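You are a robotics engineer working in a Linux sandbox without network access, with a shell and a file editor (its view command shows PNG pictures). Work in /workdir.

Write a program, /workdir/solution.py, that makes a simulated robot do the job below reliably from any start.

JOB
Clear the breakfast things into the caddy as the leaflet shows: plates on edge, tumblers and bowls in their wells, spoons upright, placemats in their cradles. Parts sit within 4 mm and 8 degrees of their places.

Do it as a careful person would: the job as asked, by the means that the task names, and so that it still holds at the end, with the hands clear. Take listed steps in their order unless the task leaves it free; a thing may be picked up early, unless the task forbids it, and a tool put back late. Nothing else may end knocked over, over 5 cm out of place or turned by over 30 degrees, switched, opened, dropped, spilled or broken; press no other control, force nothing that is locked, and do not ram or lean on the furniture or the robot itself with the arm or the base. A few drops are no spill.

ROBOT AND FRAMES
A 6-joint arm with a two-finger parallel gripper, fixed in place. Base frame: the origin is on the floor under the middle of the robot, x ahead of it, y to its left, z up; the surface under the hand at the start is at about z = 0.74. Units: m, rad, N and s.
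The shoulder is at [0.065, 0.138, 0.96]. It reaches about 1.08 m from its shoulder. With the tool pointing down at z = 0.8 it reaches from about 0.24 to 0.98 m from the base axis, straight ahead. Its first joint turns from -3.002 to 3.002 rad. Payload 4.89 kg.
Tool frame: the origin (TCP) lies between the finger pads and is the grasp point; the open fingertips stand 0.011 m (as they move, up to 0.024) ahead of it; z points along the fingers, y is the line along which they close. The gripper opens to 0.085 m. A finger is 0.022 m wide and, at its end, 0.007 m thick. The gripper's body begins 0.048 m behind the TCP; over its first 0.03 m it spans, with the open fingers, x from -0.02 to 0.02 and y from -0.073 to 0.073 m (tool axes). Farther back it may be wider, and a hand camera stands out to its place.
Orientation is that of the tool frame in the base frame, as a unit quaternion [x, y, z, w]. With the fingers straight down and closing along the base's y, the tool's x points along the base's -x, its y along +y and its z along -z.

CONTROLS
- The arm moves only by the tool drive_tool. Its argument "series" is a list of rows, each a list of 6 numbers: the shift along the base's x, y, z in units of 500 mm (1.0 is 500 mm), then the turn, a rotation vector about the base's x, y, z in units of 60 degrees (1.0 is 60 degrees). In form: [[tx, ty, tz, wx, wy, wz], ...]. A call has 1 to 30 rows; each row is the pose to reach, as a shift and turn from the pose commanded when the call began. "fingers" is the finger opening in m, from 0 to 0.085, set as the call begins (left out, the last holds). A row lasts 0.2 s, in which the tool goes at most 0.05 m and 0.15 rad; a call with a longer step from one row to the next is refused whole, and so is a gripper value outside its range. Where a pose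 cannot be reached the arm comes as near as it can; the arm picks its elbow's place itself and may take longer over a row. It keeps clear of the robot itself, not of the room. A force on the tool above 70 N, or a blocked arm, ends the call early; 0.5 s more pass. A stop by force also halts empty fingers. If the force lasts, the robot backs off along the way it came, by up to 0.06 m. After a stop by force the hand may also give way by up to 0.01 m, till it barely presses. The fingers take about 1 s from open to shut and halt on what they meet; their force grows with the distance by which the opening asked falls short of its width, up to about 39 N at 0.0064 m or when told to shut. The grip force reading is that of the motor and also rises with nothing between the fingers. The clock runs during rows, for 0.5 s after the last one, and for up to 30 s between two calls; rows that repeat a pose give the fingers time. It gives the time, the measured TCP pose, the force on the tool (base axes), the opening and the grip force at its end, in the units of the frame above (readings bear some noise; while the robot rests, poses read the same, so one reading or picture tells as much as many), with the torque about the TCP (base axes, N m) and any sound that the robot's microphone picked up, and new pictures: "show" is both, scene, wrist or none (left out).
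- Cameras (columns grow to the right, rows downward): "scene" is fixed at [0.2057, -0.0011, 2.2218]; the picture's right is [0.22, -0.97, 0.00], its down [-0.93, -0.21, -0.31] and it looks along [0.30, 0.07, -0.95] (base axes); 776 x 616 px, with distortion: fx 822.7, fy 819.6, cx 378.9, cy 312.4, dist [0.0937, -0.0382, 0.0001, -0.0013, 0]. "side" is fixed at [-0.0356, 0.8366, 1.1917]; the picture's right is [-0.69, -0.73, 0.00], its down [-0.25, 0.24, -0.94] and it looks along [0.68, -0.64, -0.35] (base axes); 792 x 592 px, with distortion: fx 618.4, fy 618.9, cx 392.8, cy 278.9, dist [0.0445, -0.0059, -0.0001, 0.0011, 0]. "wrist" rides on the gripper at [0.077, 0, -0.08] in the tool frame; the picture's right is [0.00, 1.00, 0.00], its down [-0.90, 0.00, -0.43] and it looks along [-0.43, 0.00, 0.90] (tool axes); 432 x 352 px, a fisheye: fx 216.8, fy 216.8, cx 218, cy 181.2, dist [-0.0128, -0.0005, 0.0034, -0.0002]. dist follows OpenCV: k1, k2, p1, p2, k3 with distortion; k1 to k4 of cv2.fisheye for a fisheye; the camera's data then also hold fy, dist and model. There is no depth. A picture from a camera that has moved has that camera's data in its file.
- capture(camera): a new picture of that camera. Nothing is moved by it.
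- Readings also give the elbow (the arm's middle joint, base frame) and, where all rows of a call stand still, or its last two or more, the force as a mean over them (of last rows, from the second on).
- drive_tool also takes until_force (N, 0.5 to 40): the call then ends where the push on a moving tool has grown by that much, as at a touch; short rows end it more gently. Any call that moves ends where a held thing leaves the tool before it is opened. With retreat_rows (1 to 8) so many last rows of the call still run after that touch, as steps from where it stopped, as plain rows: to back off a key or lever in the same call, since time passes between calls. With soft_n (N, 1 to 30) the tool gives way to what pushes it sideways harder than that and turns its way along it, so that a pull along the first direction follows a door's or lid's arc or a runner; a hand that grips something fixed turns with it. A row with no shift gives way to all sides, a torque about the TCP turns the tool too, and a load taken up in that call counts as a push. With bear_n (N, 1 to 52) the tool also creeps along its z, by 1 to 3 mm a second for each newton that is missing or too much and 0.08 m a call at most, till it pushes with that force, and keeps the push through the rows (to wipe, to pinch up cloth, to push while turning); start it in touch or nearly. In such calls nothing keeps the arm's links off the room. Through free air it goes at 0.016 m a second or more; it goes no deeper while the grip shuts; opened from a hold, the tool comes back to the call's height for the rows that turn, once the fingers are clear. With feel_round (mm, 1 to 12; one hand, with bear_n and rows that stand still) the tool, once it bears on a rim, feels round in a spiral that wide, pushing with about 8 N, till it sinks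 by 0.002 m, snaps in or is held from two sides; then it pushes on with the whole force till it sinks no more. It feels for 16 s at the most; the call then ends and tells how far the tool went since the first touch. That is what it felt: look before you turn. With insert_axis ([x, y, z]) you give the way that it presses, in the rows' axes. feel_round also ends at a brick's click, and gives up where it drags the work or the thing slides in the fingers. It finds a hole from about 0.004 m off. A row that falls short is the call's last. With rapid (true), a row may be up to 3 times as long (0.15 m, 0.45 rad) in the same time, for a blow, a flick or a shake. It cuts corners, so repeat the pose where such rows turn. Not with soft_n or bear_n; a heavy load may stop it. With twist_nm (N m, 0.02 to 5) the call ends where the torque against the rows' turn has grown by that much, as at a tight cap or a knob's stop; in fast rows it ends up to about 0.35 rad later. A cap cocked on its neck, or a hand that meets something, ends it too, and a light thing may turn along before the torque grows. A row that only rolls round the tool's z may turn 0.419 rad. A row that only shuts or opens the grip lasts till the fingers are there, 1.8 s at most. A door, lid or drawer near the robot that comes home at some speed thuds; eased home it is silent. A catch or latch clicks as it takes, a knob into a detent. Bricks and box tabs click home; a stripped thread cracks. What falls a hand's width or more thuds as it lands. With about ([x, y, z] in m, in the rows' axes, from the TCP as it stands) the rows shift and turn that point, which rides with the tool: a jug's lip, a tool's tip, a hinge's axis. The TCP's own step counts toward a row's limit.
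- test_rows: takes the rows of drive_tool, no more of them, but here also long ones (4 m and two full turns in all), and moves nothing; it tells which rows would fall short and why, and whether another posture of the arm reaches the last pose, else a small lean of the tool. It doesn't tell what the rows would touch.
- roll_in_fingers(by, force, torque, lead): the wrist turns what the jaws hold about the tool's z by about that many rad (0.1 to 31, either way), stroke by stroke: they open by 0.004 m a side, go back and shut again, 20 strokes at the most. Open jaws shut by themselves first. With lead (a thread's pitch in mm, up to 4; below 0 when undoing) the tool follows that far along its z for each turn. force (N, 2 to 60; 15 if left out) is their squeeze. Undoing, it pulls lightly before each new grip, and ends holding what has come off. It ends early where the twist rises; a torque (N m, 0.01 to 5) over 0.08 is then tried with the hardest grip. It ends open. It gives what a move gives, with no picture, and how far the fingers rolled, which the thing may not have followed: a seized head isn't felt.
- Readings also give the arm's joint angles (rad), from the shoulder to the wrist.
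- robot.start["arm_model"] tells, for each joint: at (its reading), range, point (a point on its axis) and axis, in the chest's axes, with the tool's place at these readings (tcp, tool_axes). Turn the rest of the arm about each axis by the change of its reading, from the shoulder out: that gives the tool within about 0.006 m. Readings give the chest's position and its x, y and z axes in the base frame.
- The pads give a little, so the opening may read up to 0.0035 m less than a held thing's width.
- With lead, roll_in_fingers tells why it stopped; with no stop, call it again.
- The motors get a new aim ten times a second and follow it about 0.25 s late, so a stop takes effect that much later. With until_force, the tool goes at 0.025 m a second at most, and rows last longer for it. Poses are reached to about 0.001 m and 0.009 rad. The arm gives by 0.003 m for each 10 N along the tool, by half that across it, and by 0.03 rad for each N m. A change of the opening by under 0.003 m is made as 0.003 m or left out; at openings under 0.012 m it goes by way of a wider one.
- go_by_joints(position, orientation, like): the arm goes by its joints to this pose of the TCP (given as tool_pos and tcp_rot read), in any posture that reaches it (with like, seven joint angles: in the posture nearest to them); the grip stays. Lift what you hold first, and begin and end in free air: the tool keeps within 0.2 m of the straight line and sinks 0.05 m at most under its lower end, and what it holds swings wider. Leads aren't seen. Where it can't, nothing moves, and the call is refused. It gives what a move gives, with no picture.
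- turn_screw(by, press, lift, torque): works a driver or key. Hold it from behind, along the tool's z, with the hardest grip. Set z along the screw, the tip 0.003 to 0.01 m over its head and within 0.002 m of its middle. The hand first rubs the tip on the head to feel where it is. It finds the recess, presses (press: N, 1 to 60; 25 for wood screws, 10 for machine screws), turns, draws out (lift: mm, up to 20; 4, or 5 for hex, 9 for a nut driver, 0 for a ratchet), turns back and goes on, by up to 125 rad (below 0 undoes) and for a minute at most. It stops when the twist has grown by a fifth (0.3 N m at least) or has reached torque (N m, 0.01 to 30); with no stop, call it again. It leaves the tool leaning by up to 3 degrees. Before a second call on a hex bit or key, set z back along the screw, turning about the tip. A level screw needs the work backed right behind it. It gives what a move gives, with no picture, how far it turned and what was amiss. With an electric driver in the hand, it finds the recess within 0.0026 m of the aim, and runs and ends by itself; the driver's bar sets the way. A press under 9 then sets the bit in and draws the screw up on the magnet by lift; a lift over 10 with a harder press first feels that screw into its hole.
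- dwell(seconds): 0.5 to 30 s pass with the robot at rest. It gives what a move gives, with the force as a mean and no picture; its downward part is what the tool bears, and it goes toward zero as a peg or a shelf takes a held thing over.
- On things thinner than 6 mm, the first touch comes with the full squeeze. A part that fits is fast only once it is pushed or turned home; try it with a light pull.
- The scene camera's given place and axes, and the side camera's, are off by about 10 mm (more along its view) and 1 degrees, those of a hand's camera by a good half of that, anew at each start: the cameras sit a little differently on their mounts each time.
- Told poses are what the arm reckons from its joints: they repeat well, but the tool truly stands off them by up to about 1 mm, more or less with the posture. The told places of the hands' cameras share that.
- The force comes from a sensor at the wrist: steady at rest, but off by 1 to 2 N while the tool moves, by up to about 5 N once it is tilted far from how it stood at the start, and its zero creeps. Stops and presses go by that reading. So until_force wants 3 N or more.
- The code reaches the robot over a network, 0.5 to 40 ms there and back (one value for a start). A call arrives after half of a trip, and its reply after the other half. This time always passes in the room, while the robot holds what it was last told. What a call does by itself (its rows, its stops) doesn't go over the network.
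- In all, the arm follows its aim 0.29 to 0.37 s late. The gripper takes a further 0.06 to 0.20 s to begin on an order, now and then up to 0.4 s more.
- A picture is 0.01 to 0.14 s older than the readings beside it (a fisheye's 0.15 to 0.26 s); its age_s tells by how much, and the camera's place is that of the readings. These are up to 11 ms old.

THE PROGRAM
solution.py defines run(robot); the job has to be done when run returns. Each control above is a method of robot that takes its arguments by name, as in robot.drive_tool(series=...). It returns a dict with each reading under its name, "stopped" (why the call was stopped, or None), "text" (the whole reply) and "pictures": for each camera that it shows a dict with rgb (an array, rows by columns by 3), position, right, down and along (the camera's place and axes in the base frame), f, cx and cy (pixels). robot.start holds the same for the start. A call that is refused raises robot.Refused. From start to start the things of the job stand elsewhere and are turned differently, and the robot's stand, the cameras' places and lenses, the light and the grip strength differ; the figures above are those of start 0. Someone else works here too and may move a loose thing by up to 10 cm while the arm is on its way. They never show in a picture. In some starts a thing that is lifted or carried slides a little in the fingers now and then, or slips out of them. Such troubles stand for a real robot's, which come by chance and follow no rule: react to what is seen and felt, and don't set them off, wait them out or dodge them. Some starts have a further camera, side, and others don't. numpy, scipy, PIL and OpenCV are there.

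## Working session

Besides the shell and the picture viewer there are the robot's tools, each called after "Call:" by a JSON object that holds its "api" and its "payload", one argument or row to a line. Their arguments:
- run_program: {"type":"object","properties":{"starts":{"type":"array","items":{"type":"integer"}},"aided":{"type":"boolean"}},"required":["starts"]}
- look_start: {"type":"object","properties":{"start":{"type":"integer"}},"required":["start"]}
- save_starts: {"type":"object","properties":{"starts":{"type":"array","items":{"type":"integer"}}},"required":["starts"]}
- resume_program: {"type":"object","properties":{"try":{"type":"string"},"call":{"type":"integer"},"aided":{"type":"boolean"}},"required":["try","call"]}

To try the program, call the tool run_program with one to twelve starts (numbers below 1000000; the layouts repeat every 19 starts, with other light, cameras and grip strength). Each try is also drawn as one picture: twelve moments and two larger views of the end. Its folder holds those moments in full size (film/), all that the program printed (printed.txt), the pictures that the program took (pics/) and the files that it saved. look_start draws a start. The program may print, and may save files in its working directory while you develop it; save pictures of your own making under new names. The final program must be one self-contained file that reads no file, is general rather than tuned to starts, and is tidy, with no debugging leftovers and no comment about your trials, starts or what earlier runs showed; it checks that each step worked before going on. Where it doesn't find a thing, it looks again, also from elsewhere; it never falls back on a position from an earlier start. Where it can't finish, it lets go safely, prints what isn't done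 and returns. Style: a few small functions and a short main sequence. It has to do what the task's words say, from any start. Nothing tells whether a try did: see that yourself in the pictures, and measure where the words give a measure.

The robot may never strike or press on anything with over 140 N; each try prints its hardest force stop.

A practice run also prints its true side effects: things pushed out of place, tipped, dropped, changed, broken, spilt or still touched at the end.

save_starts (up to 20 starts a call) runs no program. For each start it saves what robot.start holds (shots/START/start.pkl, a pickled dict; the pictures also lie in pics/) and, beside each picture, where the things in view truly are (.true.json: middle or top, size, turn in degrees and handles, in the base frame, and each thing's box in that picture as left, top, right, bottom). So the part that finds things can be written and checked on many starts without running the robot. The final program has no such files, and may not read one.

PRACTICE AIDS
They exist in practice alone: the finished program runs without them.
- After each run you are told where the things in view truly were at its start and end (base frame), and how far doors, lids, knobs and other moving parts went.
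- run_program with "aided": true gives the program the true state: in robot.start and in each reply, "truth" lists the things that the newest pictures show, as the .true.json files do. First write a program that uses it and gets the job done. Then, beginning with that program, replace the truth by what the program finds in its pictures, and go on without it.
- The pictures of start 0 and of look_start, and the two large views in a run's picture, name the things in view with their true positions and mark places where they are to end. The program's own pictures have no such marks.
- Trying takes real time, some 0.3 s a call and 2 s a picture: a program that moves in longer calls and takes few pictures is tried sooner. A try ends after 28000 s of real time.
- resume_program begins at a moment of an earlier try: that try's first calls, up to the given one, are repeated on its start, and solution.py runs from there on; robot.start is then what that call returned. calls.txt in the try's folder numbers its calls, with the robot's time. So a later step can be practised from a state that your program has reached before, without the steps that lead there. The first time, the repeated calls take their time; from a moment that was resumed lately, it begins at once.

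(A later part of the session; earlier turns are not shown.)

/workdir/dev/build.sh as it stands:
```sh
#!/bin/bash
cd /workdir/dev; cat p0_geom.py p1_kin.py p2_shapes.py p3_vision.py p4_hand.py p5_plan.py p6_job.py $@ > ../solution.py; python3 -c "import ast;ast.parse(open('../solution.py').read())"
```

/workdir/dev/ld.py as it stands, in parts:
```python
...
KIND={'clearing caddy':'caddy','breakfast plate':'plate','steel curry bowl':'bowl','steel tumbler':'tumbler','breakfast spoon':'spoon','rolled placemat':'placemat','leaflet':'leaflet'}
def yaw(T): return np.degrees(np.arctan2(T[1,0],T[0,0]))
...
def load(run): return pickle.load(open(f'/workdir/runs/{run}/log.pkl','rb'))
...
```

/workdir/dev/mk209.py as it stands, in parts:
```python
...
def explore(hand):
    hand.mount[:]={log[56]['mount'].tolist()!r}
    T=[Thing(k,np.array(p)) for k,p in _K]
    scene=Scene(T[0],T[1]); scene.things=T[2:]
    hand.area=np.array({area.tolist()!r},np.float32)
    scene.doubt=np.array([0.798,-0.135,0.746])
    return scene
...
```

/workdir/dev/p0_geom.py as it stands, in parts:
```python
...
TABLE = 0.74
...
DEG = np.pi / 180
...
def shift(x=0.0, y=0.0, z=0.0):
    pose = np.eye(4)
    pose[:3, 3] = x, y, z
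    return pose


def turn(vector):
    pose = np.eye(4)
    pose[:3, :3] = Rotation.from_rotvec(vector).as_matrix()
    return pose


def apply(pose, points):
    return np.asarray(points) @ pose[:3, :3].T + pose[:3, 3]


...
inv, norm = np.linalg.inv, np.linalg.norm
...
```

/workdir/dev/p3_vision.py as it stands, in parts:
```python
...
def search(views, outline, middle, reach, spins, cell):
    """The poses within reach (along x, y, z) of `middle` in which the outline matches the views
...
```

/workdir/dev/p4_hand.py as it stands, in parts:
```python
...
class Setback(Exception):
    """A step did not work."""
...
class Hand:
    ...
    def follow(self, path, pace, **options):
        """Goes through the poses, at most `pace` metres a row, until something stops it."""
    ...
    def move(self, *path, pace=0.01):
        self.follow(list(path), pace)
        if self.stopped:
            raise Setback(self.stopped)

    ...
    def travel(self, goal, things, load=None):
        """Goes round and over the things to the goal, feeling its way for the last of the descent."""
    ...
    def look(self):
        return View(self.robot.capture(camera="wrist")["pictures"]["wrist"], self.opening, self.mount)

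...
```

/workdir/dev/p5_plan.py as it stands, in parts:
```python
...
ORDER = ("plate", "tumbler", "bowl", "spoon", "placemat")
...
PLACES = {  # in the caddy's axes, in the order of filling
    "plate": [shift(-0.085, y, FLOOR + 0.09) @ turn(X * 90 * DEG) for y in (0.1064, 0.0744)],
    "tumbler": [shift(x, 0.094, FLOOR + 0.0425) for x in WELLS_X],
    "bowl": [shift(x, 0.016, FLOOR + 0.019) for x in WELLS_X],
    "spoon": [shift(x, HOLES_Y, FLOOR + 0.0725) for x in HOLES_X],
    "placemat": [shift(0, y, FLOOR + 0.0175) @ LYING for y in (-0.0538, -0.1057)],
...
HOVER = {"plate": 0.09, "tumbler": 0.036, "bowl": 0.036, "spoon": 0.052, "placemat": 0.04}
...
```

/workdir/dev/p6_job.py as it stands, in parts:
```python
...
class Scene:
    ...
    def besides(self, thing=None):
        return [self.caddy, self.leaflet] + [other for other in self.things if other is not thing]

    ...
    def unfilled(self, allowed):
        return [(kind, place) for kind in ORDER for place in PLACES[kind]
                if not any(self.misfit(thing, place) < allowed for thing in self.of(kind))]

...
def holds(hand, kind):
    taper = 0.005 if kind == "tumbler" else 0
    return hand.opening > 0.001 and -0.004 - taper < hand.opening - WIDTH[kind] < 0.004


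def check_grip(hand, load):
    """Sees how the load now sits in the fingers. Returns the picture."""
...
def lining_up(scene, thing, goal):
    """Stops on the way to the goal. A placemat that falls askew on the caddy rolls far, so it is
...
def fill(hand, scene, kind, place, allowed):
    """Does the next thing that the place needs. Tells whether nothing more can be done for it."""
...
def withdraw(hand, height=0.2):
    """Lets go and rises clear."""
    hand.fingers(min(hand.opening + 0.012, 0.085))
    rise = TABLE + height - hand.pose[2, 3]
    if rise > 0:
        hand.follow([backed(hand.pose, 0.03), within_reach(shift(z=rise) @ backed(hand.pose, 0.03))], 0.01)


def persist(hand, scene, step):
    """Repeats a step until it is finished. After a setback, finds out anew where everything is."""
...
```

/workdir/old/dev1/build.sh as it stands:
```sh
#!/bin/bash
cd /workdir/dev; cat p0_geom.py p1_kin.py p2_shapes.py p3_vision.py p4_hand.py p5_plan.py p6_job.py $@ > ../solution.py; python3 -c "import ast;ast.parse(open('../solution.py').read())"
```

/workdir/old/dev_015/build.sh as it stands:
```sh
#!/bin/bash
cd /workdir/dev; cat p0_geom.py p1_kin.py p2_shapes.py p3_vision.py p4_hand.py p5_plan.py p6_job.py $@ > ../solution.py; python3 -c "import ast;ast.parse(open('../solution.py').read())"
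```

View /workdir/runs/036_start128/film.png

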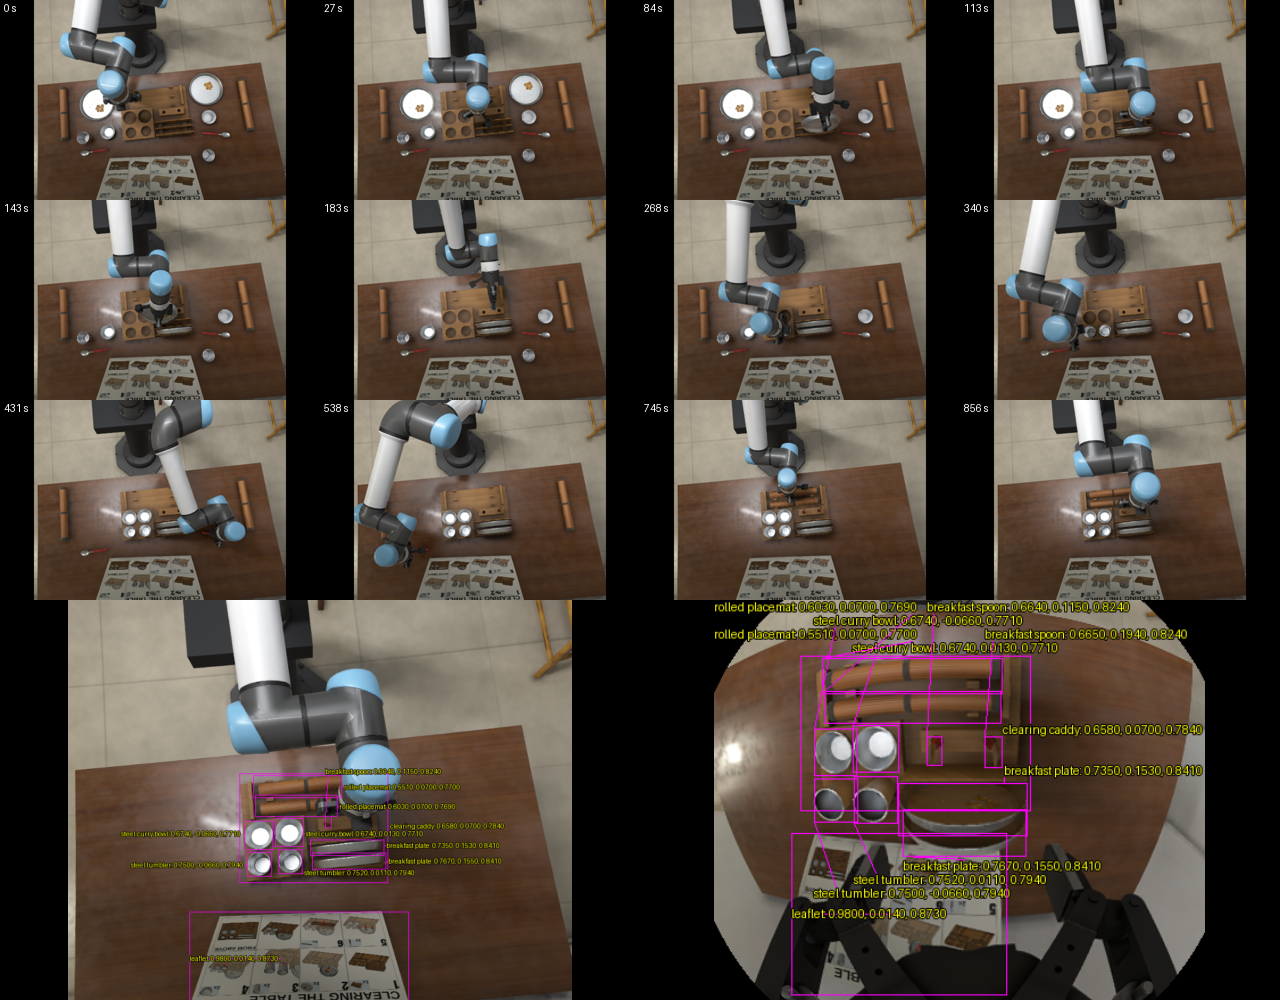

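```bash
cd /workdir; cat > dev/ck2.py <<'EOF'
exec(open('/workdir/dev/ld.py').read())
import sys
np.set_printoptions(suppress=True,linewidth=220)
rows=[]
for f in sys.argv[1:]:
  for l in open(f):
    if not l.strip(): continue
    T=[(KIND[n.strip()],np.array(eval(c)),float(y)) for n,c,y in re.findall(r'([a-z ]+) middle (\[.*?\]), turned (\S+) deg',l)]
    def offs(dy):
        C=shift(*T[0][1][:2],TABLE)@turn(Z*(T[0][2]+dy)*DEG)
        return [(k,1000*min((apply(inv(C),c)-p[:3,3] for kk,c,_ in T if kk==k),key=norm)) for k in ORDER for p in PLACES[k]]
    dy=min(np.linspace(-.5,.5,11),key=lambda dy:sum((d[0]**2 if k=='plate' else d@d) for k,d in offs(dy)))
    o=np.array([d for k,d in offs(dy)]); rows.append(o)
    s=int(l.split()[0].strip(':'))
    print(s,'L%2d'%(s%19),'%4.1f'%dy,'y',o[:,1].round(1),'x',o[:,0].round(1))
rows=np.array(rows); print('mean y',rows[:,:,1].mean(0).round(2),'sd',rows[:,:,1].std(0).round(2)); print('mean x',rows[:,:,0].mean(0).round(2),'sd',rows[:,:,0].std(0).round(2))
EOF
python3 dev/ck2.py dev/e029.txt dev/e030.txt dev/e034.txt dev/e036.txt; cat dev/ld.py; python3 - <<'EOF'
import pickle
log=pickle.load(open('/workdir/runs/034_start226/log.pkl','rb'))
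for t in log[-1]['truth']: print(t)
EOF
```

```text
115 L 1  0.2 y [ 1.9  1.9 -0.2  0.5 -1.2 -0.5 -0.7 -0.9 -0.2 -0.3] x [ 1.4  2.3 -0.2  0.   0.6 -0.2  1.5 -0.5  1.8  1.6]
116 L 2  0.3 y [ 2.5  2.6 -0.3 -0.   0.7 -0.1 -0.3  1.9  0.8  0.7] x [ 0.4 -2.3  0.6 -1.1 -0.1  0.1 -0.4 -1.3 -1.2 -1.4]
117 L 3  0.0 y [ 2.1  2.2  0.   0.4  0.  -0.6 -0.3  0.1 -0.2 -1.3] x [-0.9  1.7 -0.1  0.1  1.2  1.5  0.4  1.4 -0.1  0.9]
118 L 4  0.1 y [ 2.7  3.7 -0.1  0.8  0.9  0.8  0.1  1.   1.8  1.7] x [ 0.2  0.1  0.7 -0.1 -0.5 -0.3 -0.5 -1.5  0.9 -1.2]
126 L12 -0.1 y [ 3.5  3.5  0.2 -0.5  0.1  0.5  0.  -0.6  0.8 -0.3] x [ 0.6 -0.5 -0.3 -0.1  0.1 -0.7  0.7 -1.3 -0.8 -0.5]
127 L13  0.3 y [ 4.   4.   1.7 -0.7  1.7  1.3  1.5  1.1  2.8 -0.3] x [ 0.6  0.4  0.  -0.8  0.6  0.8  0.5 -0.5 -0.3 -0.6]
119 L 5 -0.1 y [ 2.4  2.5  0.1 -0.8  0.1  0.2  0.7  0.8  0.8  0.7] x [-2.2 -0.1  1.3 -1.5  0.5  0.7  0.5 -0.5 -0.9  0.2]
120 L 6 -0.2 y [ 3.8  3.8  0.2 -0.9 -0.8 -0.9 -0.3 -0.5  0.8 -0.3] x [-1.5  1.1 -1.2 -1.  -1.3 -1.1 -1.4 -0.4 -0.7 -0.5]
121 L 7 -0.5 y [ 2.6  2.4 -0.3 -0.6 -0.5  0.4  0.4  0.2  0.5  0.5] x [-0.8 -1.9  0.9 -1.8 -0.3  1.   0.8 -0.  -2.8  0.4]
122 L 8 -0.2 y [ 3.4  3.6  0.1 -0.2  0.9 -1.1  1.1 -1.4  0.2 -0.8] x [-1.8  1.1  1.5 -1.9 -0.3 -1.  -0.5 -0.5 -0.7 -0.2]
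123 L 9  0.5 y [ 2.5  2.5 -0.4 -0.8 -0.5  0.  -0.6  0.9  1.8 -0.4] x [-1.3 -1.7  0.6 -2.1  0.2  0.5 -0.3 -0.2 -1.3 -0.6]
124 L10 -0.2 y [ 3.3  3.2  1.3 -0.2  0.2 -0.3 -0.2 -0.7  1.8 -0.4] x [ 0.4  2.4 -0.5 -0.3  1.   1.3  0.7 -0.3  0.4  0.7]
125 L11  0.3 y [ 3.1  3.1 -0.2 -0.9 -0.3 -1.  -0.8 -0.4 -0.2 -1.3] x [-0.3 -0.3  0.7 -1.  -0.9 -1.7  0.3 -0.7 -0.4  0.2]
226 L17 -0.5 y [ 2.6  3.3  0.8  0.5  0.5  1.6 -0.4  0.9  0.8 -0. ] x [ 1.5  0.7  1.8  1.2  1.5 -0.8  0.6  1.2  0.4 -0.3]
209 L 0 -0.1 y [ 2.5  2.4  0.5  0.5 -0.7  0.2 -1.1 -1.   0.6  2.2] x [-0.   0.8  0.3 -0.2  1.4 -0.2  0.5  0.8 -0.3 -0.8]
128 L14 -0.2 y [ 2.3  2.3  0.2 -1.5  0.2  0.5 -0.5 -1.3 -1.2 -1.3] x [-0.4  1.7  1.2 -0.6 -0.6 -0.4  0.5 -0.5  0.2  0.4]
129 L15  0.5 y [ 3.3  2.2  0.8  2.   1.6  0.7  0.2 -0.6  1.6  0.5] x [ 0.1  0.7  0.2 -0.4  0.3 -0.2  0.5 -0.1  0.1  1.3]
130 L16  0.4 y [ 4.3  4.3  0.7 -0.2  0.6  0.8  0.4 -0.3  0.8  0.7] x [-0.1  0.8  0.9 -0.9  1.1  0.3  0.2  0.3 -0.5 -0.1]
131 L17 -0.4 y [ 3.   2.6  0.9  1.3  0.6  1.4 -0.2  0.   1.2  1. ] x [ 0.7 -0.3  0.9  1.6  0.5 -0.8  0.7  1.1 -1.7 -0.3]
132 L18  0.0 y [4.3 4.2 1.1 0.2 0.  0.2 0.4 1.6 1.6 0.4] x [-0.9 -0.2 -0.4 -2.  -0.3  0.  -0.1 -0.  -2.3 -2.5]
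133 L 0 -0.1 y [ 2.5  2.3 -0.5  0.6 -1.7  0.2 -1.1 -1.   0.6 -0.8] x [-0.  -0.2  0.4  0.8  1.5 -0.2  0.5  0.8 -0.3 -0.5]
mean y [ 2.98  2.98  0.31 -0.03  0.12  0.21 -0.08 -0.    0.83  0.04] sd [0.68 0.73 0.59 0.81 0.83 0.74 0.66 0.95 0.88 0.92]
mean x [-0.21  0.31  0.45 -0.57  0.29 -0.07  0.27 -0.14 -0.49 -0.18] sd [0.96 1.23 0.72 0.99 0.78 0.79 0.61 0.79 1.   0.9 ]
import pickle,glob,re,time,os,json
for f in os.environ.get('PARTS','p0_geom p1_kin p2_shapes p3_vision p4_hand p5_plan p6_job').split(): exec(open(f'/workdir/dev/{f}.py').read())
np.set_printoptions(precision=2,suppress=True,linewidth=170)
KIND={'clearing caddy':'caddy','breakfast plate':'plate','steel curry bowl':'bowl','steel tumbler':'tumbler','breakfast spoon':'spoon','rolled placemat':'placemat','leaflet':'leaflet'}
def yaw(T): return np.degrees(np.arctan2(T[1,0],T[0,0]))
def bgr(pic,k=1): return cv2.resize((255*(pic['rgb'][:,:,::-1]/255)**.75).astype(np.uint8),None,fx=k,fy=k,interpolation=cv2.INTER_CUBIC)
def draw(v,thing,k=2,im=None,col=(0,255,0)):
    if im is None: im=bgr(v.lens,k)
    for u in v.project(apply(thing.pose,OUTLINES[thing.aspect][:,:3])):
        if np.abs(u).max()<2000: cv2.circle(im,tuple(((u+.5)*k*8-4).round().astype(int)),6,col,-1,cv2.LINE_AA,3)
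    return im
def mont(ims,n):
    ims=list(ims)
    while len(ims)%n: ims.append(np.zeros_like(ims[0]))
    return np.vstack([np.hstack(ims[i:i+n]) for i in range(0,len(ims),n)])
LEAF={0:(.998,.002,-85),1:(.979,-.137,-86),2:(1.003,-.209,-95),3:(1.103,-.152,-85),4:(1.057,-.067,-86),5:(.931,-.026,-86),6:(1.054,-.19,-90),7:(.941,-.077,-99),8:(.891,-.156,-93),9:(.862,-.247,-91),11:(.884,-.047,-99),12:(1.023,.01,-98),13:(1.1,-.105,-93),15:(.999,-.131,-90),17:(.945,-.053,-88),14:(.98,.014,-94),10:(.98,-.09,-88),16:(.95,-.078,-87),18:(.95,0,-93)}
def flat(t): return Thing(KIND[t['name']],shift(*t['centre'][:2],TABLE)@turn(Z*t['yaw']*DEG)@RESTING[KIND[t['name']]])
def layout(s):
    T=[flat(t) for t in json.load(open(f'/workdir/shots/{s}/pics/000_scene.true.json'))['things'] if t['name']!='leaflet']
    return T[0],Thing('leaflet',shift(*LEAF[s][:2],TABLE)@turn(Z*LEAF[s][2]*DEG)),T[1:]
def load(run): return pickle.load(open(f'/workdir/runs/{run}/log.pkl','rb'))
def view(e,mount=None): return View(e['pic'],e['width'],e['mount'].copy() if mount is None else mount)
def tool(e): return shift(*e['tool_pos'])@turn(Rotation.from_quat(e['tcp_rot']).as_rotvec())
{'name': 'clearing caddy', 'centre': [0.626, 0.039, 0.784], 'size': [0.36, 0.265, 0.088], 'yaw': -169.0, 'tilt': 0, 'foot_top_z': [0.74, 0.828]}
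{'name': 'breakfast plate', 'centre': [0.728, -0.053, 0.841], 'size': [0.18, 0.18, 0.02], 'yaw': -160.0, 'tilt': 87, 'foot_top_z': [0.727, 0.956]}
{'name': 'steel curry bowl', 'centre': [0.571, 0.012, 0.771], 'size': [0.074, 0.072, 0.038], 'yaw': -91.0, 'tilt': 0, 'foot_top_z': [0.752, 0.79]}
{'name': 'steel tumbler', 'centre': [0.585, -0.065, 0.794], 'size': [0.058, 0.057, 0.085], 'yaw': 19.0, 'tilt': 0, 'foot_top_z': [0.752, 0.837]}
{'name': 'breakfast spoon', 'centre': [0.749, 0.055, 0.824], 'size': [0.145, 0.027, 0.012], 'yaw': -71.0, 'tilt': 90, 'foot_top_z': [0.752, 0.897]}
{'name': 'rolled placemat', 'centre': [0.607, 0.143, 0.769], 'size': [0.28, 0.036, 0.036], 'yaw': 11.0, 'tilt': 15, 'foot_top_z': [0.747, 0.791]}
{'name': 'breakfast plate', 'centre': [0.723, -0.022, 0.841], 'size': [0.18, 0.18, 0.02], 'yaw': 9.0, 'tilt': 87, 'foot_top_z': [0.717, 0.966]}
{'name': 'steel curry bowl', 'centre': [0.496, -0.003, 0.771], 'size': [0.074, 0.072, 0.038], 'yaw': -96.0, 'tilt': 0, 'foot_top_z': [0.752, 0.79]}
{'name': 'steel tumbler', 'centre': [0.508, -0.079, 0.794], 'size': [0.058, 0.057, 0.085], 'yaw': -63.0, 'tilt': 0, 'foot_top_z': [0.752, 0.837]}
{'name': 'breakfast spoon', 'centre': [0.67, 0.039, 0.824], 'size': [0.145, 0.027, 0.012], 'yaw': -71.0, 'tilt': 90, 'foot_top_z': [0.752, 0.897]}
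{'name': 'rolled placemat', 'centre': [0.616, 0.091, 0.769], 'size': [0.28, 0.036, 0.036], 'yaw': 11.0, 'tilt': 15, 'foot_top_z': [0.747, 0.791]}
{'name': 'leaflet', 'centre': [0.945, -0.053, 0.873], 'size': [0.42, 0.193, 0.265], 'yaw': -88.0, 'tilt': 0, 'foot_top_z': [0.74, 1.005]}
```

```bash
cd /workdir; ls start0/pics shots | head -40; cat start0/pics/000_scene*.json | head -c 3000; ls runs/036_start130 runs/036_start130/film; ls runs/036_start130/pics | head
```

```text
shots:
0
1
10
11
12
13
14
15
16
17
18
2
3
4
5
6
7
8
9

start0/pics:
000_scene.json
000_scene.png
000_side.json
000_side.png
000_wrist.json
000_wrist.png
{"position": [0.2057, -0.0011, 2.2218], "right": [0.2249, -0.9744, 0.0], "down": [-0.9255, -0.2136, -0.3129], "along": [0.3048, 0.0704, -0.9498], "f": 822.7, "cx": 378.9, "cy": 312.4, "fy": 819.6, "dist": [0.0937, -0.0382, 0.0001, -0.0013, 0], "model": "radial", "age_s": 0.064}runs/036_start130:
calls.txt
film
film.png
pics
printed.txt
solution.py

runs/036_start130/film:
00_0s.png
01_27s.png
02_71s.png
03_105s.png
04_134s.png
05_175s.png
06_220s.png
07_284s.png
08_356s.png
09_442s.png
10_547s.png
11_673s.png
000_scene.json
000_scene.png
000_side.json
000_side.png
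000_wrist.json
000_wrist.png
002_wrist.json
002_wrist.png
005_wrist.json
005_wrist.png
```

```bash
cd /workdir; cat > dev/ck3.py <<'EOF'
# plate offset across its slot, with the caddy's turn taken from the program's own fit (finer than whole degrees)
exec(open('/workdir/dev/ld.py').read())
out={}
for f in sorted(glob.glob('/workdir/runs/0[123]*/log.pkl')):
    try: log=pickle.load(open(f,'rb'))
    except Exception: continue
    es=[e for e in log if e.get('truth') and e.get('known') and any(t['name']=='clearing caddy' for t in e['truth']) and sum(t['name']=='breakfast plate' and t['tilt']>80 for t in e['truth'])==2]
    if len(es)<5: continue
    e=es[-1]; c=[t for t in e['truth'] if t['name']=='clearing caddy'][0]
    ys=np.array([(yaw(x['known'][0][1])-c['yaw']+180)%360-180 for x in log if x.get('known')]); dy=np.median(ys)
    C=shift(*c['centre'][:2],TABLE)@turn(Z*(c['yaw']+dy)*DEG)
    P=[t for t in e['truth'] if t['name']=='breakfast plate']
    o=[1000*min((apply(inv(C),t['centre'])-p[:3,3] for p in PLACES['plate']),key=norm) for t in P]
    s=int(re.search(r'start(\d+)',f).group(1))
    out.setdefault(s%19,[]).append((f.split('/')[-2],round(dy,2),[round(x[1],1) for x in o],[t['tilt'] for t in P]))
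for k in sorted(out):
    print('L',k)
    for r in out[k][-4:]: print('   ',r[0],float(r[1]),[float(v) for v in r[2]],r[3])
EOF
python3 dev/ck3.py
```

```text
L 0
    028_start114 0.1 [2.6, 2.6] [87, 87]
    033_start209 0.18 [2.8, 2.0] [87, 89]
    034_start209 0.17 [2.8, 2.9] [87, 87]
    035_start209 0.06 [2.7, 1.8] [87, 89]
L 1
    013_start20 0.44 [3.3, 3.2] [87, 87]
    014_start39 0.23 [2.9, 2.9] [87, 87]
L 2
    013_start21 0.14 [3.3, 3.3] [88, 87]
    014_start40 -0.08 [2.0, 2.0] [87, 87]
L 3
    012_start22 0.16 [3.4, 3.4] [87, 87]
    015_start60 0.12 [3.3, 3.3] [88, 87]
    020_start79 0.12 [3.3, 3.3] [87, 87]
    031_start193 0.1 [3.3, 3.3] [87, 88]
L 4
    011_start4 1.24 [4.9, 5.0] [87, 87]
    012_start23 0.34 [3.1, 3.1] [88, 87]
    020_start80 0.36 [3.1, 3.1] [87, 87]
L 5
    013_start24 -0.24 [2.2, 2.2] [87, 87]
L 6
    012_start25 -0.51 [3.3, 3.3] [88, 87]
L 7
    013_start26 0.4 [2.4, 2.4] [87, 87]
    014_start45 0.17 [3.2, 2.6] [87, 87]
L 8
    014_start27 0.4 [3.3, 2.6] [87, 87]
    020_start84 0.48 [3.1, 2.4] [87, 87]
    031_start198 -0.36 [2.7, 3.1] [87, 87]
    033_start217 -0.59 [3.0, 2.3] [87, 87]
L 9
    011_start28 -0.54 [2.3, 2.4] [87, 87]
    012_start47 -0.49 [3.5, 3.4] [87, 87]
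    015_start66 -0.48 [3.5, 3.4] [87, 87]
L 11
    011_start30 0.16 [2.9, 2.9] [87, 87]
    031_start201 0.12 [2.8, 2.9] [87, 87]
    033_start220 0.12 [1.8, 1.9] [90, 90]
L 12
    025_start107 0.08 [2.8, 3.7] [87, 87]
    027_start107 1.08 [4.8, 4.6] [87, 87]
    028_start107 0.13 [2.9, 2.7] [89, 88]
L 13
    015_start70 -0.02 [2.6, 2.6] [87, 87]
    020_start89 -0.06 [3.5, 3.5] [87, 87]
    031_start203 0.08 [3.7, 3.7] [87, 87]
    033_start222 0.09 [3.7, 3.7] [87, 87]
L 14
    010_start14 -0.04 [2.5, 2.5] [87, 87]
L 15
    012_start34 0.25 [2.8, 2.9] [87, 87]
    033_start224 0.54 [4.3, 4.3] [87, 87]
L 17
    020_start74 -0.12 [3.6, 3.6] [87, 87]
    028_start112 -0.1 [3.6, 3.8] [87, 87]
    031_start207 -0.22 [2.6, 3.1] [87, 87]
    034_start226 -0.21 [3.1, 3.7] [87, 87]
L 18
    028_start113 -0.19 [3.0, 3.0] [87, 89]
```

View /workdir/start0/pics/000_scene.png

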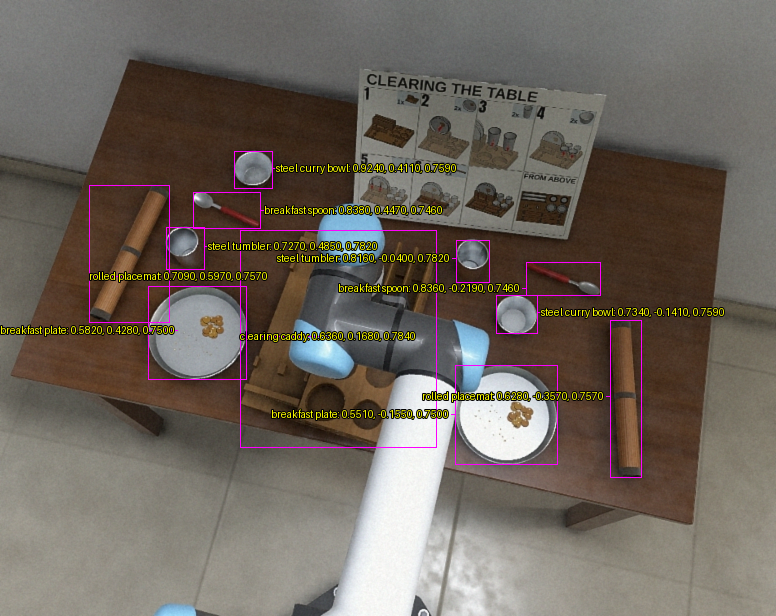

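```bash
cd /workdir; cat > dev/ck4.py <<'EOF'
exec(open('/workdir/dev/ld.py').read())
import sys
for run in sys.argv[1:]:
    log=load(run); print(run); last=None
    for i,e in enumerate(log):
        if not e.get('truth') or not e.get('known'): continue
        C=e['known'][0][1]
        P=sorted([(1000*(apply(inv(C),t['centre'])-PLACES['plate'][0][:3,3])).round(1).tolist()+[t['tilt']] for t in e['truth'] if t['name']=='breakfast plate' and t['tilt']>60],key=lambda r:-r[1])
        key=[(round(p[1]),p[3]) for p in P]
        if P and key!=last and (e['by'] in('transfer','check_grip') or len(P)==2): print('  ',i,e['by'],P); last=key
EOF
python3 dev/ck4.py 034_start226 034_start209 033_start220 033_start224 031_start203 | cut -c1-150
```

```text
034_start226
   12 check_grip [[0.1, -0.7, 91.2, 89]]
   13 transfer [[0.8, 3.2, -0.8, 87]]
   20 check_grip [[0.8, 3.2, -0.8, 87], [0.2, -32.3, 90.2, 90]]
   21 transfer [[0.8, 3.2, -0.8, 87], [-0.1, -28.2, -0.8, 87]]
   72 tour [[1.0, 3.5, -0.8, 87], [0.1, -27.9, -0.8, 87]]
034_start209
   12 check_grip [[0.9, 0.0, 90.2, 89]]
   13 transfer [[-1.5, 3.8, -0.8, 87]]
   20 check_grip [[-1.5, 3.8, -0.8, 87], [-0.5, -31.2, 91.2, 89]]
   21 transfer [[-1.5, 3.8, -0.8, 87], [-3.8, -27.5, -0.8, 87]]
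033_start220
   18 check_grip [[-1.2, -2.8, 90.2, 89]]
   19 transfer [[1.6, 3.3, -0.8, 87]]
   24 transfer [[0.6, 2.3, -0.8, 90]]
   38 check_grip [[0.8, 1.6, -0.8, 90], [1.0, -34.4, 90.2, 90]]
   39 transfer [[0.8, 1.6, -0.8, 90], [-0.1, -30.4, -0.8, 90]]
033_start224
   12 check_grip [[3.3, 0.8, 90.2, 89]]
   13 transfer [[3.1, 3.8, -0.8, 87]]
   17 check_grip [[4.0, 4.9, 4.2, 87]]
   25 check_grip [[1.0, 4.7, -0.8, 87], [1.9, -32.4, 91.2, 90]]
   26 transfer [[1.0, 4.7, -0.8, 87], [2.5, -27.3, -0.8, 87]]
   80 tour [[1.0, 4.3, -0.8, 87], [2.5, -27.7, -0.8, 87]]
031_start203
   21 check_grip [[0.8, -3.7, 90.2, 89]]
   22 transfer [[0.8, 2.3, -0.8, 87]]
   30 check_grip [[0.8, 2.3, -0.8, 87], [1.8, -34.7, 89.2, 89]]
   31 transfer [[0.8, 2.3, -0.8, 87], [1.8, -29.7, -0.8, 87]]
   42 grasp [[0.7, 2.9, -0.8, 87], [1.6, -29.1, -0.8, 87]]
```

```bash
cd /workdir/dev; cat > up1.py <<'EOF'

_TILT, _BACK = 2.0, 0.001
def deliver(hand, scene, thing, load, goal):
    far = norm((thing.pose - goal)[:3, 3]) > 0.012
    hover = shift(z=HOVER[load.kind] if far else 0.004)
    hand.move(shift(z=0.011 if far else 0.004) @ hand.pose, pace=0.006)
    if far:
        check_grip(hand, load)
        for stop in lining_up(scene, thing, goal) + [hover @ goal]:
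            hand.travel(stop @ inv(load.pose), scene.besides(), load)
    view = check_grip(hand, load)
    aim = goal @ inv(load.pose)
    hand.move(hover @ aim)
    end = goal @ shift(z=-_BACK) @ turn(X * _TILT * DEG) @ inv(load.pose)
    hand.follow([shift(z=0.045) @ aim] * far + [shift(z=0.004) @ end, shift(z=-0.002) @ end], 0.0014, until_force=5)
    short = norm((hand.pose - shift(z=-0.002) @ end)[:3, 3])
    hand.look()
    if short > 0.02 or not holds(hand, load.kind):
        hand.move(hover @ aim)
        raise Setback(f"the {load.kind} did not go in")
    return short

def run(robot):
    hand = Hand(robot)
    scene = explore(hand)
    for kind, place in scene.unfilled(1)[:2]:
        persist(hand, scene, lambda attempt: fill(hand, scene, kind, place, 1 + 0.1 * attempt))
    withdraw(hand, 0.3)
EOF
./build.sh up1.py harness.py; sed -i "s/in('transfer','check_grip')/in('transfer','check_grip','deliver')/" ck4.py
```

```text
(no output)
```

Call:
{"api": "run_program", "payload": {
  "starts": [244,246,228,229],
  "aided": true
}}

```text
start 244: the program ran to its end; ended at 78 s after 33 calls; force stops 0; side effects: cl plate0 is still touched; picture: runs/037_start244/film.png
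truly, at the start (base frame, m): clearing caddy middle [0.605, 0.122, 0.784], turned -92.0 degrees; breakfast plate middle [0.52, 0.423, 0.75], turned -97.0 degrees; steel curry bowl middle [0.68, 0.37, 0.759], turned -14.0 degrees; steel tumbler middle [0.818, 0.23, 0.782], turned 78.0 degrees; breakfast spoon middle [0.855, 0.383, 0.746], turned 97.0 degrees; rolled placemat middle [0.598, 0.593, 0.757], turned -11.0 degrees; breakfast plate middle [0.514, -0.181, 0.75], turned 83.0 degrees; steel curry bowl middle [0.681, -0.146, 0.759], turned -94.0 degrees; steel tumbler middle [0.669, -0.235, 0.782], turned -89.0 degrees; breakfast spoon middle [0.785, -0.18, 0.746], turned -83.0 degrees; rolled placemat middle [0.604, -0.337, 0.757], turned -6.0 degrees
truly, at the end (base frame, m): clearing caddy middle [0.605, 0.122, 0.784], turned -92.0 degrees; breakfast plate middle [0.714, 0.204, 0.933], turned -92.0 degrees; steel curry bowl middle [0.68, 0.37, 0.759], turned -14.0 degrees; steel tumbler middle [0.818, 0.23, 0.782], turned 78.0 degrees; breakfast spoon middle [0.855, 0.383, 0.746], turned 97.0 degrees; rolled placemat middle [0.598, 0.593, 0.757], turned -11.0 degrees; breakfast plate middle [0.514, -0.181, 0.75], turned 83.0 degrees; steel curry bowl middle [0.681, -0.146, 0.759], turned -94.0 degrees; steel tumbler middle [0.669, -0.235, 0.782], turned -89.0 degrees; breakfast spoon middle [0.785, -0.18, 0.746], turned -83.0 degrees; rolled placemat middle [0.604, -0.337, 0.757], turned -6.0 degrees; leaflet middle [0.95, -0.078, 0.873], turned -87.0 degrees
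CRASH
{}

start 246: the program ran to its end; ended at 81 s after 34 calls; force stops 0; side effects: cl plate0 is still touched; picture: runs/037_start246/film.png
truly, at the start (base frame, m): clearing caddy middle [0.623, 0.131, 0.784], turned -93.0 degrees; breakfast plate middle [0.525, 0.425, 0.75], turned -90.0 degrees; steel curry bowl middle [0.684, 0.414, 0.759], turned -9.0 degrees; steel tumbler middle [0.838, 0.401, 0.782], turned 64.0 degrees; breakfast spoon middle [0.765, 0.435, 0.746], turned 90.0 degrees; rolled placemat middle [0.554, 0.591, 0.757], turned 0.0 degrees; breakfast plate middle [0.525, -0.185, 0.75], turned -20.0 degrees; steel curry bowl middle [0.685, -0.135, 0.759], turned -90.0 degrees; steel tumbler middle [0.693, -0.248, 0.782], turned -86.0 degrees; breakfast spoon middle [0.758, -0.239, 0.746], turned -92.0 degrees; rolled placemat middle [0.598, -0.38, 0.757], turned 12.0 degrees; leaflet middle [0.926, -0.064, 0.873], turned -87.0 degrees
truly, at the end (base frame, m): clearing caddy middle [0.623, 0.131, 0.784], turned -93.0 degrees; breakfast plate middle [0.735, 0.209, 0.932], turned -93.0 degrees; steel curry bowl middle [0.684, 0.414, 0.759], turned -9.0 degrees; steel tumbler middle [0.838, 0.401, 0.782], turned 64.0 degrees; breakfast spoon middle [0.765, 0.435, 0.746], turned 90.0 degrees; rolled placemat middle [0.554, 0.591, 0.757], turned 0.0 degrees; breakfast plate middle [0.525, -0.185, 0.75], turned -20.0 degrees; steel curry bowl middle [0.685, -0.135, 0.759], turned -90.0 degrees; steel tumbler middle [0.693, -0.248, 0.782], turned -86.0 degrees; breakfast spoon middle [0.758, -0.239, 0.746], turned -92.0 degrees; rolled placemat middle [0.598, -0.38, 0.757], turned 12.0 degrees; leaflet middle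 [0.926, -0.064, 0.873], turned -87.0 degrees
CRASH
{}

start 228: the program ran to its end; ended at 82 s after 34 calls; force stops 0; side effects: cl plate1 is still touched; picture: runs/037_start228/film.png
truly, at the start (base frame, m): clearing caddy middle [0.636, 0.168, 0.784], turned 175.0 degrees; breakfast plate middle [0.582, 0.428, 0.75], turned -86.0 degrees; steel curry bowl middle [0.924, 0.411, 0.759], turned 92.0 degrees; steel tumbler middle [0.727, 0.485, 0.782], turned -95.0 degrees; breakfast spoon middle [0.838, 0.447, 0.746], turned 76.0 degrees; rolled placemat middle [0.709, 0.597, 0.757], turned -6.0 degrees; breakfast plate middle [0.551, -0.155, 0.75], turned -119.0 degrees; steel curry bowl middle [0.734, -0.141, 0.759], turned -106.0 degrees; steel tumbler middle [0.816, -0.04, 0.782], turned -40.0 degrees; breakfast spoon middle [0.836, -0.219, 0.746], turned -101.0 degrees; rolled placemat middle [0.628, -0.357, 0.757], turned 10.0 degrees
truly, at the end (base frame, m): clearing caddy middle [0.636, 0.168, 0.784], turned 175.0 degrees; breakfast plate middle [0.582, 0.428, 0.75], turned -86.0 degrees; steel curry bowl middle [0.924, 0.411, 0.759], turned 92.0 degrees; steel tumbler middle [0.727, 0.485, 0.782], turned -95.0 degrees; breakfast spoon middle [0.838, 0.447, 0.746], turned 76.0 degrees; rolled placemat middle [0.709, 0.597, 0.757], turned -6.0 degrees; breakfast plate middle [0.712, 0.053, 0.932], turned 173.0 degrees; steel curry bowl middle [0.734, -0.141, 0.759], turned -106.0 degrees; steel tumbler middle [0.816, -0.04, 0.782], turned -40.0 degrees; breakfast spoon middle [0.836, -0.219, 0.746], turned -101.0 degrees; rolled placemat middle [0.628, -0.357, 0.757], turned 10.0 degrees; leaflet middle [0.998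, 0.002, 0.873], turned -85.0 degrees
CRASH
{}

start 229: the program ran to its end; ended at 78 s after 33 calls; force stops 0; side effects: cl plate0 is still touched; picture: runs/037_start229/film.png
truly, at the start (base frame, m): clearing caddy middle [0.641, 0.028, 0.784], turned -90.0 degrees; breakfast plate middle [0.561, 0.326, 0.75], turned -89.0 degrees; steel curry bowl middle [0.725, 0.28, 0.759], turned -84.0 degrees; steel tumbler middle [0.572, 0.569, 0.782], turned -26.0 degrees; breakfast spoon middle [0.945, 0.208, 0.746], turned 71.0 degrees; rolled placemat middle [0.615, 0.47, 0.757], turned 0.0 degrees; breakfast plate middle [0.575, -0.285, 0.75], turned -20.0 degrees; steel curry bowl middle [0.735, -0.235, 0.759], turned -90.0 degrees; steel tumbler middle [0.749, -0.356, 0.782], turned -95.0 degrees; breakfast spoon middle [0.815, -0.296, 0.746], turned -94.0 degrees; rolled placemat middle [0.739, -0.453, 0.757], turned -7.0 degrees
truly, at the end (base frame, m): clearing caddy middle [0.641, 0.028, 0.784], turned -90.0 degrees; breakfast plate middle [0.745, 0.113, 0.932], turned -89.0 degrees; steel curry bowl middle [0.725, 0.28, 0.759], turned -84.0 degrees; steel tumbler middle [0.572, 0.569, 0.782], turned -26.0 degrees; breakfast spoon middle [0.945, 0.208, 0.746], turned 71.0 degrees; rolled placemat middle [0.615, 0.47, 0.757], turned 0.0 degrees; breakfast plate middle [0.575, -0.285, 0.75], turned -20.0 degrees; steel curry bowl middle [0.735, -0.235, 0.759], turned -90.0 degrees; steel tumbler middle [0.749, -0.356, 0.782], turned -95.0 degrees; breakfast spoon middle [0.815, -0.296, 0.746], turned -94.0 degrees; rolled placemat middle [0.739, -0.453, 0.757], turned -7.0 degrees; leaflet middle [0.979, -0.137, 0.873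], turned -86.0 degrees
CRASH
{}
```

```bash
cd /workdir; tail -8 runs/037_start244/trace.txt
```

```text
    ~~~^^^^^^^^^^^^^^^^^^^^^^^^^^^^^^^^^^^^^^^^^^^^^^^
  File "solution.py", line 992, in transfer
    short = deliver(hand, scene, thing, load, goal)
  File "solution.py", line 1146, in deliver
    hand.follow([shift(z=0.045) @ aim] * far + [shift(z=0.004) @ end, shift(z=-0.002) @ end], 0.0014, until_force=5)
                ~~~~~~~~~~~~~~~~~~~~~~~^~~~~
TypeError: can't multiply sequence by non-int of type 'numpy.bool'
END t=78 cpu=19
```

```bash
cd /workdir/dev; sed -i 's/@ aim\] \* far/@ aim] * bool(far)/' up1.py; ./build.sh up1.py harness.py
```

```text
(no output)
```

Call:
{"api": "run_program", "payload": {
  "starts": [244,246,228,229],
  "aided": true
}}

```text
start 244: the program ran to its end; ended at 442 s after 197 calls; force stops 0; side effects: none; picture: runs/038_start244/film.png
truly, at the start (base frame, m): clearing caddy middle [0.605, 0.122, 0.784], turned -92.0 degrees; breakfast plate middle [0.52, 0.423, 0.75], turned -97.0 degrees; steel curry bowl middle [0.68, 0.37, 0.759], turned -14.0 degrees; steel tumbler middle [0.818, 0.23, 0.782], turned 78.0 degrees; breakfast spoon middle [0.855, 0.383, 0.746], turned 97.0 degrees; rolled placemat middle [0.598, 0.593, 0.757], turned -11.0 degrees; breakfast plate middle [0.514, -0.181, 0.75], turned 83.0 degrees; steel curry bowl middle [0.681, -0.146, 0.759], turned -94.0 degrees; steel tumbler middle [0.669, -0.235, 0.782], turned -89.0 degrees; breakfast spoon middle [0.785, -0.18, 0.746], turned -83.0 degrees; rolled placemat middle [0.604, -0.337, 0.757], turned -6.0 degrees
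truly, at the end (base frame, m): clearing caddy middle [0.607, 0.122, 0.784], turned -92.0 degrees; breakfast plate middle [0.719, 0.203, 0.841], turned -93.0 degrees; steel curry bowl middle [0.68, 0.37, 0.759], turned -14.0 degrees; steel tumbler middle [0.818, 0.23, 0.782], turned 78.0 degrees; breakfast spoon middle [0.855, 0.383, 0.746], turned 97.0 degrees; rolled placemat middle [0.598, 0.593, 0.757], turned -11.0 degrees; breakfast plate middle [0.687, 0.203, 0.841], turned -96.0 degrees; steel curry bowl middle [0.681, -0.146, 0.759], turned -94.0 degrees; steel tumbler middle [0.669, -0.235, 0.782], turned -89.0 degrees; breakfast spoon middle [0.785, -0.18, 0.746], turned -83.0 degrees; rolled placemat middle [0.604, -0.337, 0.757], turned -6.0 degrees
{'Looking again: the plate may not be where it was put': 1, 'Looking again: the plate did not go in': 1, 'Looking again: the tumbler has been moved': 1}

start 246: the program ran to its end; ended at 201 s after 98 calls; force stops 0; side effects: none; picture: runs/038_start246/film.png
truly, at the start (base frame, m): clearing caddy middle [0.623, 0.131, 0.784], turned -93.0 degrees; breakfast plate middle [0.525, 0.425, 0.75], turned -90.0 degrees; steel curry bowl middle [0.684, 0.414, 0.759], turned -9.0 degrees; steel tumbler middle [0.838, 0.401, 0.782], turned 64.0 degrees; breakfast spoon middle [0.765, 0.435, 0.746], turned 90.0 degrees; rolled placemat middle [0.554, 0.591, 0.757], turned 0.0 degrees; breakfast plate middle [0.525, -0.185, 0.75], turned -20.0 degrees; steel curry bowl middle [0.685, -0.135, 0.759], turned -90.0 degrees; steel tumbler middle [0.693, -0.248, 0.782], turned -86.0 degrees; breakfast spoon middle [0.758, -0.239, 0.746], turned -92.0 degrees; rolled placemat middle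 [0.598, -0.38, 0.757], turned 12.0 degrees; leaflet middle [0.926, -0.064, 0.873], turned -87.0 degrees
truly, at the end (base frame, m): clearing caddy middle [0.623, 0.131, 0.784], turned -93.0 degrees; breakfast plate middle [0.738, 0.21, 0.841], turned -95.0 degrees; steel curry bowl middle [0.684, 0.414, 0.759], turned -9.0 degrees; steel tumbler middle [0.838, 0.401, 0.782], turned 64.0 degrees; breakfast spoon middle [0.765, 0.435, 0.746], turned 90.0 degrees; rolled placemat middle [0.554, 0.591, 0.757], turned 0.0 degrees; breakfast plate middle [0.706, 0.211, 0.841], turned 83.0 degrees; steel curry bowl middle [0.685, -0.135, 0.759], turned -90.0 degrees; steel tumbler middle [0.693, -0.248, 0.782], turned -86.0 degrees; breakfast spoon middle [0.758, -0.239, 0.746], turned -92.0 degrees; rolled placemat middle [0.598, -0.38, 0.757], turned 12.0 degrees
{}

start 228: the program ran to its end; ended at 201 s after 97 calls; force stops 0; side effects: none; picture: runs/038_start228/film.png
truly, at the start (base frame, m): clearing caddy middle [0.636, 0.168, 0.784], turned 175.0 degrees; breakfast plate middle [0.582, 0.428, 0.75], turned -86.0 degrees; steel curry bowl middle [0.924, 0.411, 0.759], turned 92.0 degrees; steel tumbler middle [0.727, 0.485, 0.782], turned -95.0 degrees; breakfast spoon middle [0.838, 0.447, 0.746], turned 76.0 degrees; rolled placemat middle [0.709, 0.597, 0.757], turned -6.0 degrees; breakfast plate middle [0.551, -0.155, 0.75], turned -119.0 degrees; steel curry bowl middle [0.734, -0.141, 0.759], turned -106.0 degrees; steel tumbler middle [0.816, -0.04, 0.782], turned -40.0 degrees; breakfast spoon middle [0.836, -0.219, 0.746], turned -101.0 degrees; rolled placemat middle [0.628, -0.357, 0.757], turned 10.0 degrees
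truly, at the end (base frame, m): clearing caddy middle [0.637, 0.168, 0.784], turned 175.0 degrees; breakfast plate middle [0.714, 0.084, 0.841], turned -177.0 degrees; steel curry bowl middle [0.924, 0.411, 0.759], turned 92.0 degrees; steel tumbler middle [0.727, 0.485, 0.782], turned -95.0 degrees; breakfast spoon middle [0.838, 0.447, 0.746], turned 76.0 degrees; rolled placemat middle [0.709, 0.597, 0.757], turned -6.0 degrees; breakfast plate middle [0.712, 0.052, 0.841], turned -172.0 degrees; steel curry bowl middle [0.734, -0.141, 0.759], turned -106.0 degrees; steel tumbler middle [0.816, -0.04, 0.782], turned -40.0 degrees; breakfast spoon middle [0.836, -0.219, 0.746], turned -101.0 degrees; rolled placemat middle [0.628, -0.357, 0.757], turned 10.0 degrees; leaflet middle [0.998, 0.002, 0.873], turned -85.0 degrees
{}

start 229: the program ran to its end; ended at 272 s after 137 calls; force stops 0; side effects: none; picture: runs/038_start229/film.png
truly, at the start (base frame, m): clearing caddy middle [0.641, 0.028, 0.784], turned -90.0 degrees; breakfast plate middle [0.561, 0.326, 0.75], turned -89.0 degrees; steel curry bowl middle [0.725, 0.28, 0.759], turned -84.0 degrees; steel tumbler middle [0.572, 0.569, 0.782], turned -26.0 degrees; breakfast spoon middle [0.945, 0.208, 0.746], turned 71.0 degrees; rolled placemat middle [0.615, 0.47, 0.757], turned 0.0 degrees; breakfast plate middle [0.575, -0.285, 0.75], turned -20.0 degrees; steel curry bowl middle [0.735, -0.235, 0.759], turned -90.0 degrees; steel tumbler middle [0.749, -0.356, 0.782], turned -95.0 degrees; breakfast spoon middle [0.815, -0.296, 0.746], turned -94.0 degrees; rolled placemat middle [0.739, -0.453, 0.757], turned -7.0 degrees
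truly, at the end (base frame, m): clearing caddy middle [0.641, 0.028, 0.784], turned -90.0 degrees; breakfast plate middle [0.749, 0.113, 0.841], turned -90.0 degrees; steel curry bowl middle [0.725, 0.28, 0.759], turned -84.0 degrees; steel tumbler middle [0.572, 0.569, 0.782], turned -26.0 degrees; breakfast spoon middle [0.945, 0.208, 0.746], turned 71.0 degrees; rolled placemat middle [0.615, 0.47, 0.757], turned 0.0 degrees; breakfast plate middle [0.717, 0.113, 0.841], turned 88.0 degrees; steel curry bowl middle [0.735, -0.235, 0.759], turned -90.0 degrees; steel tumbler middle [0.749, -0.356, 0.782], turned -95.0 degrees; breakfast spoon middle [0.815, -0.296, 0.746], turned -94.0 degrees; rolled placemat middle [0.739, -0.453, 0.757], turned -7.0 degrees
{}
```

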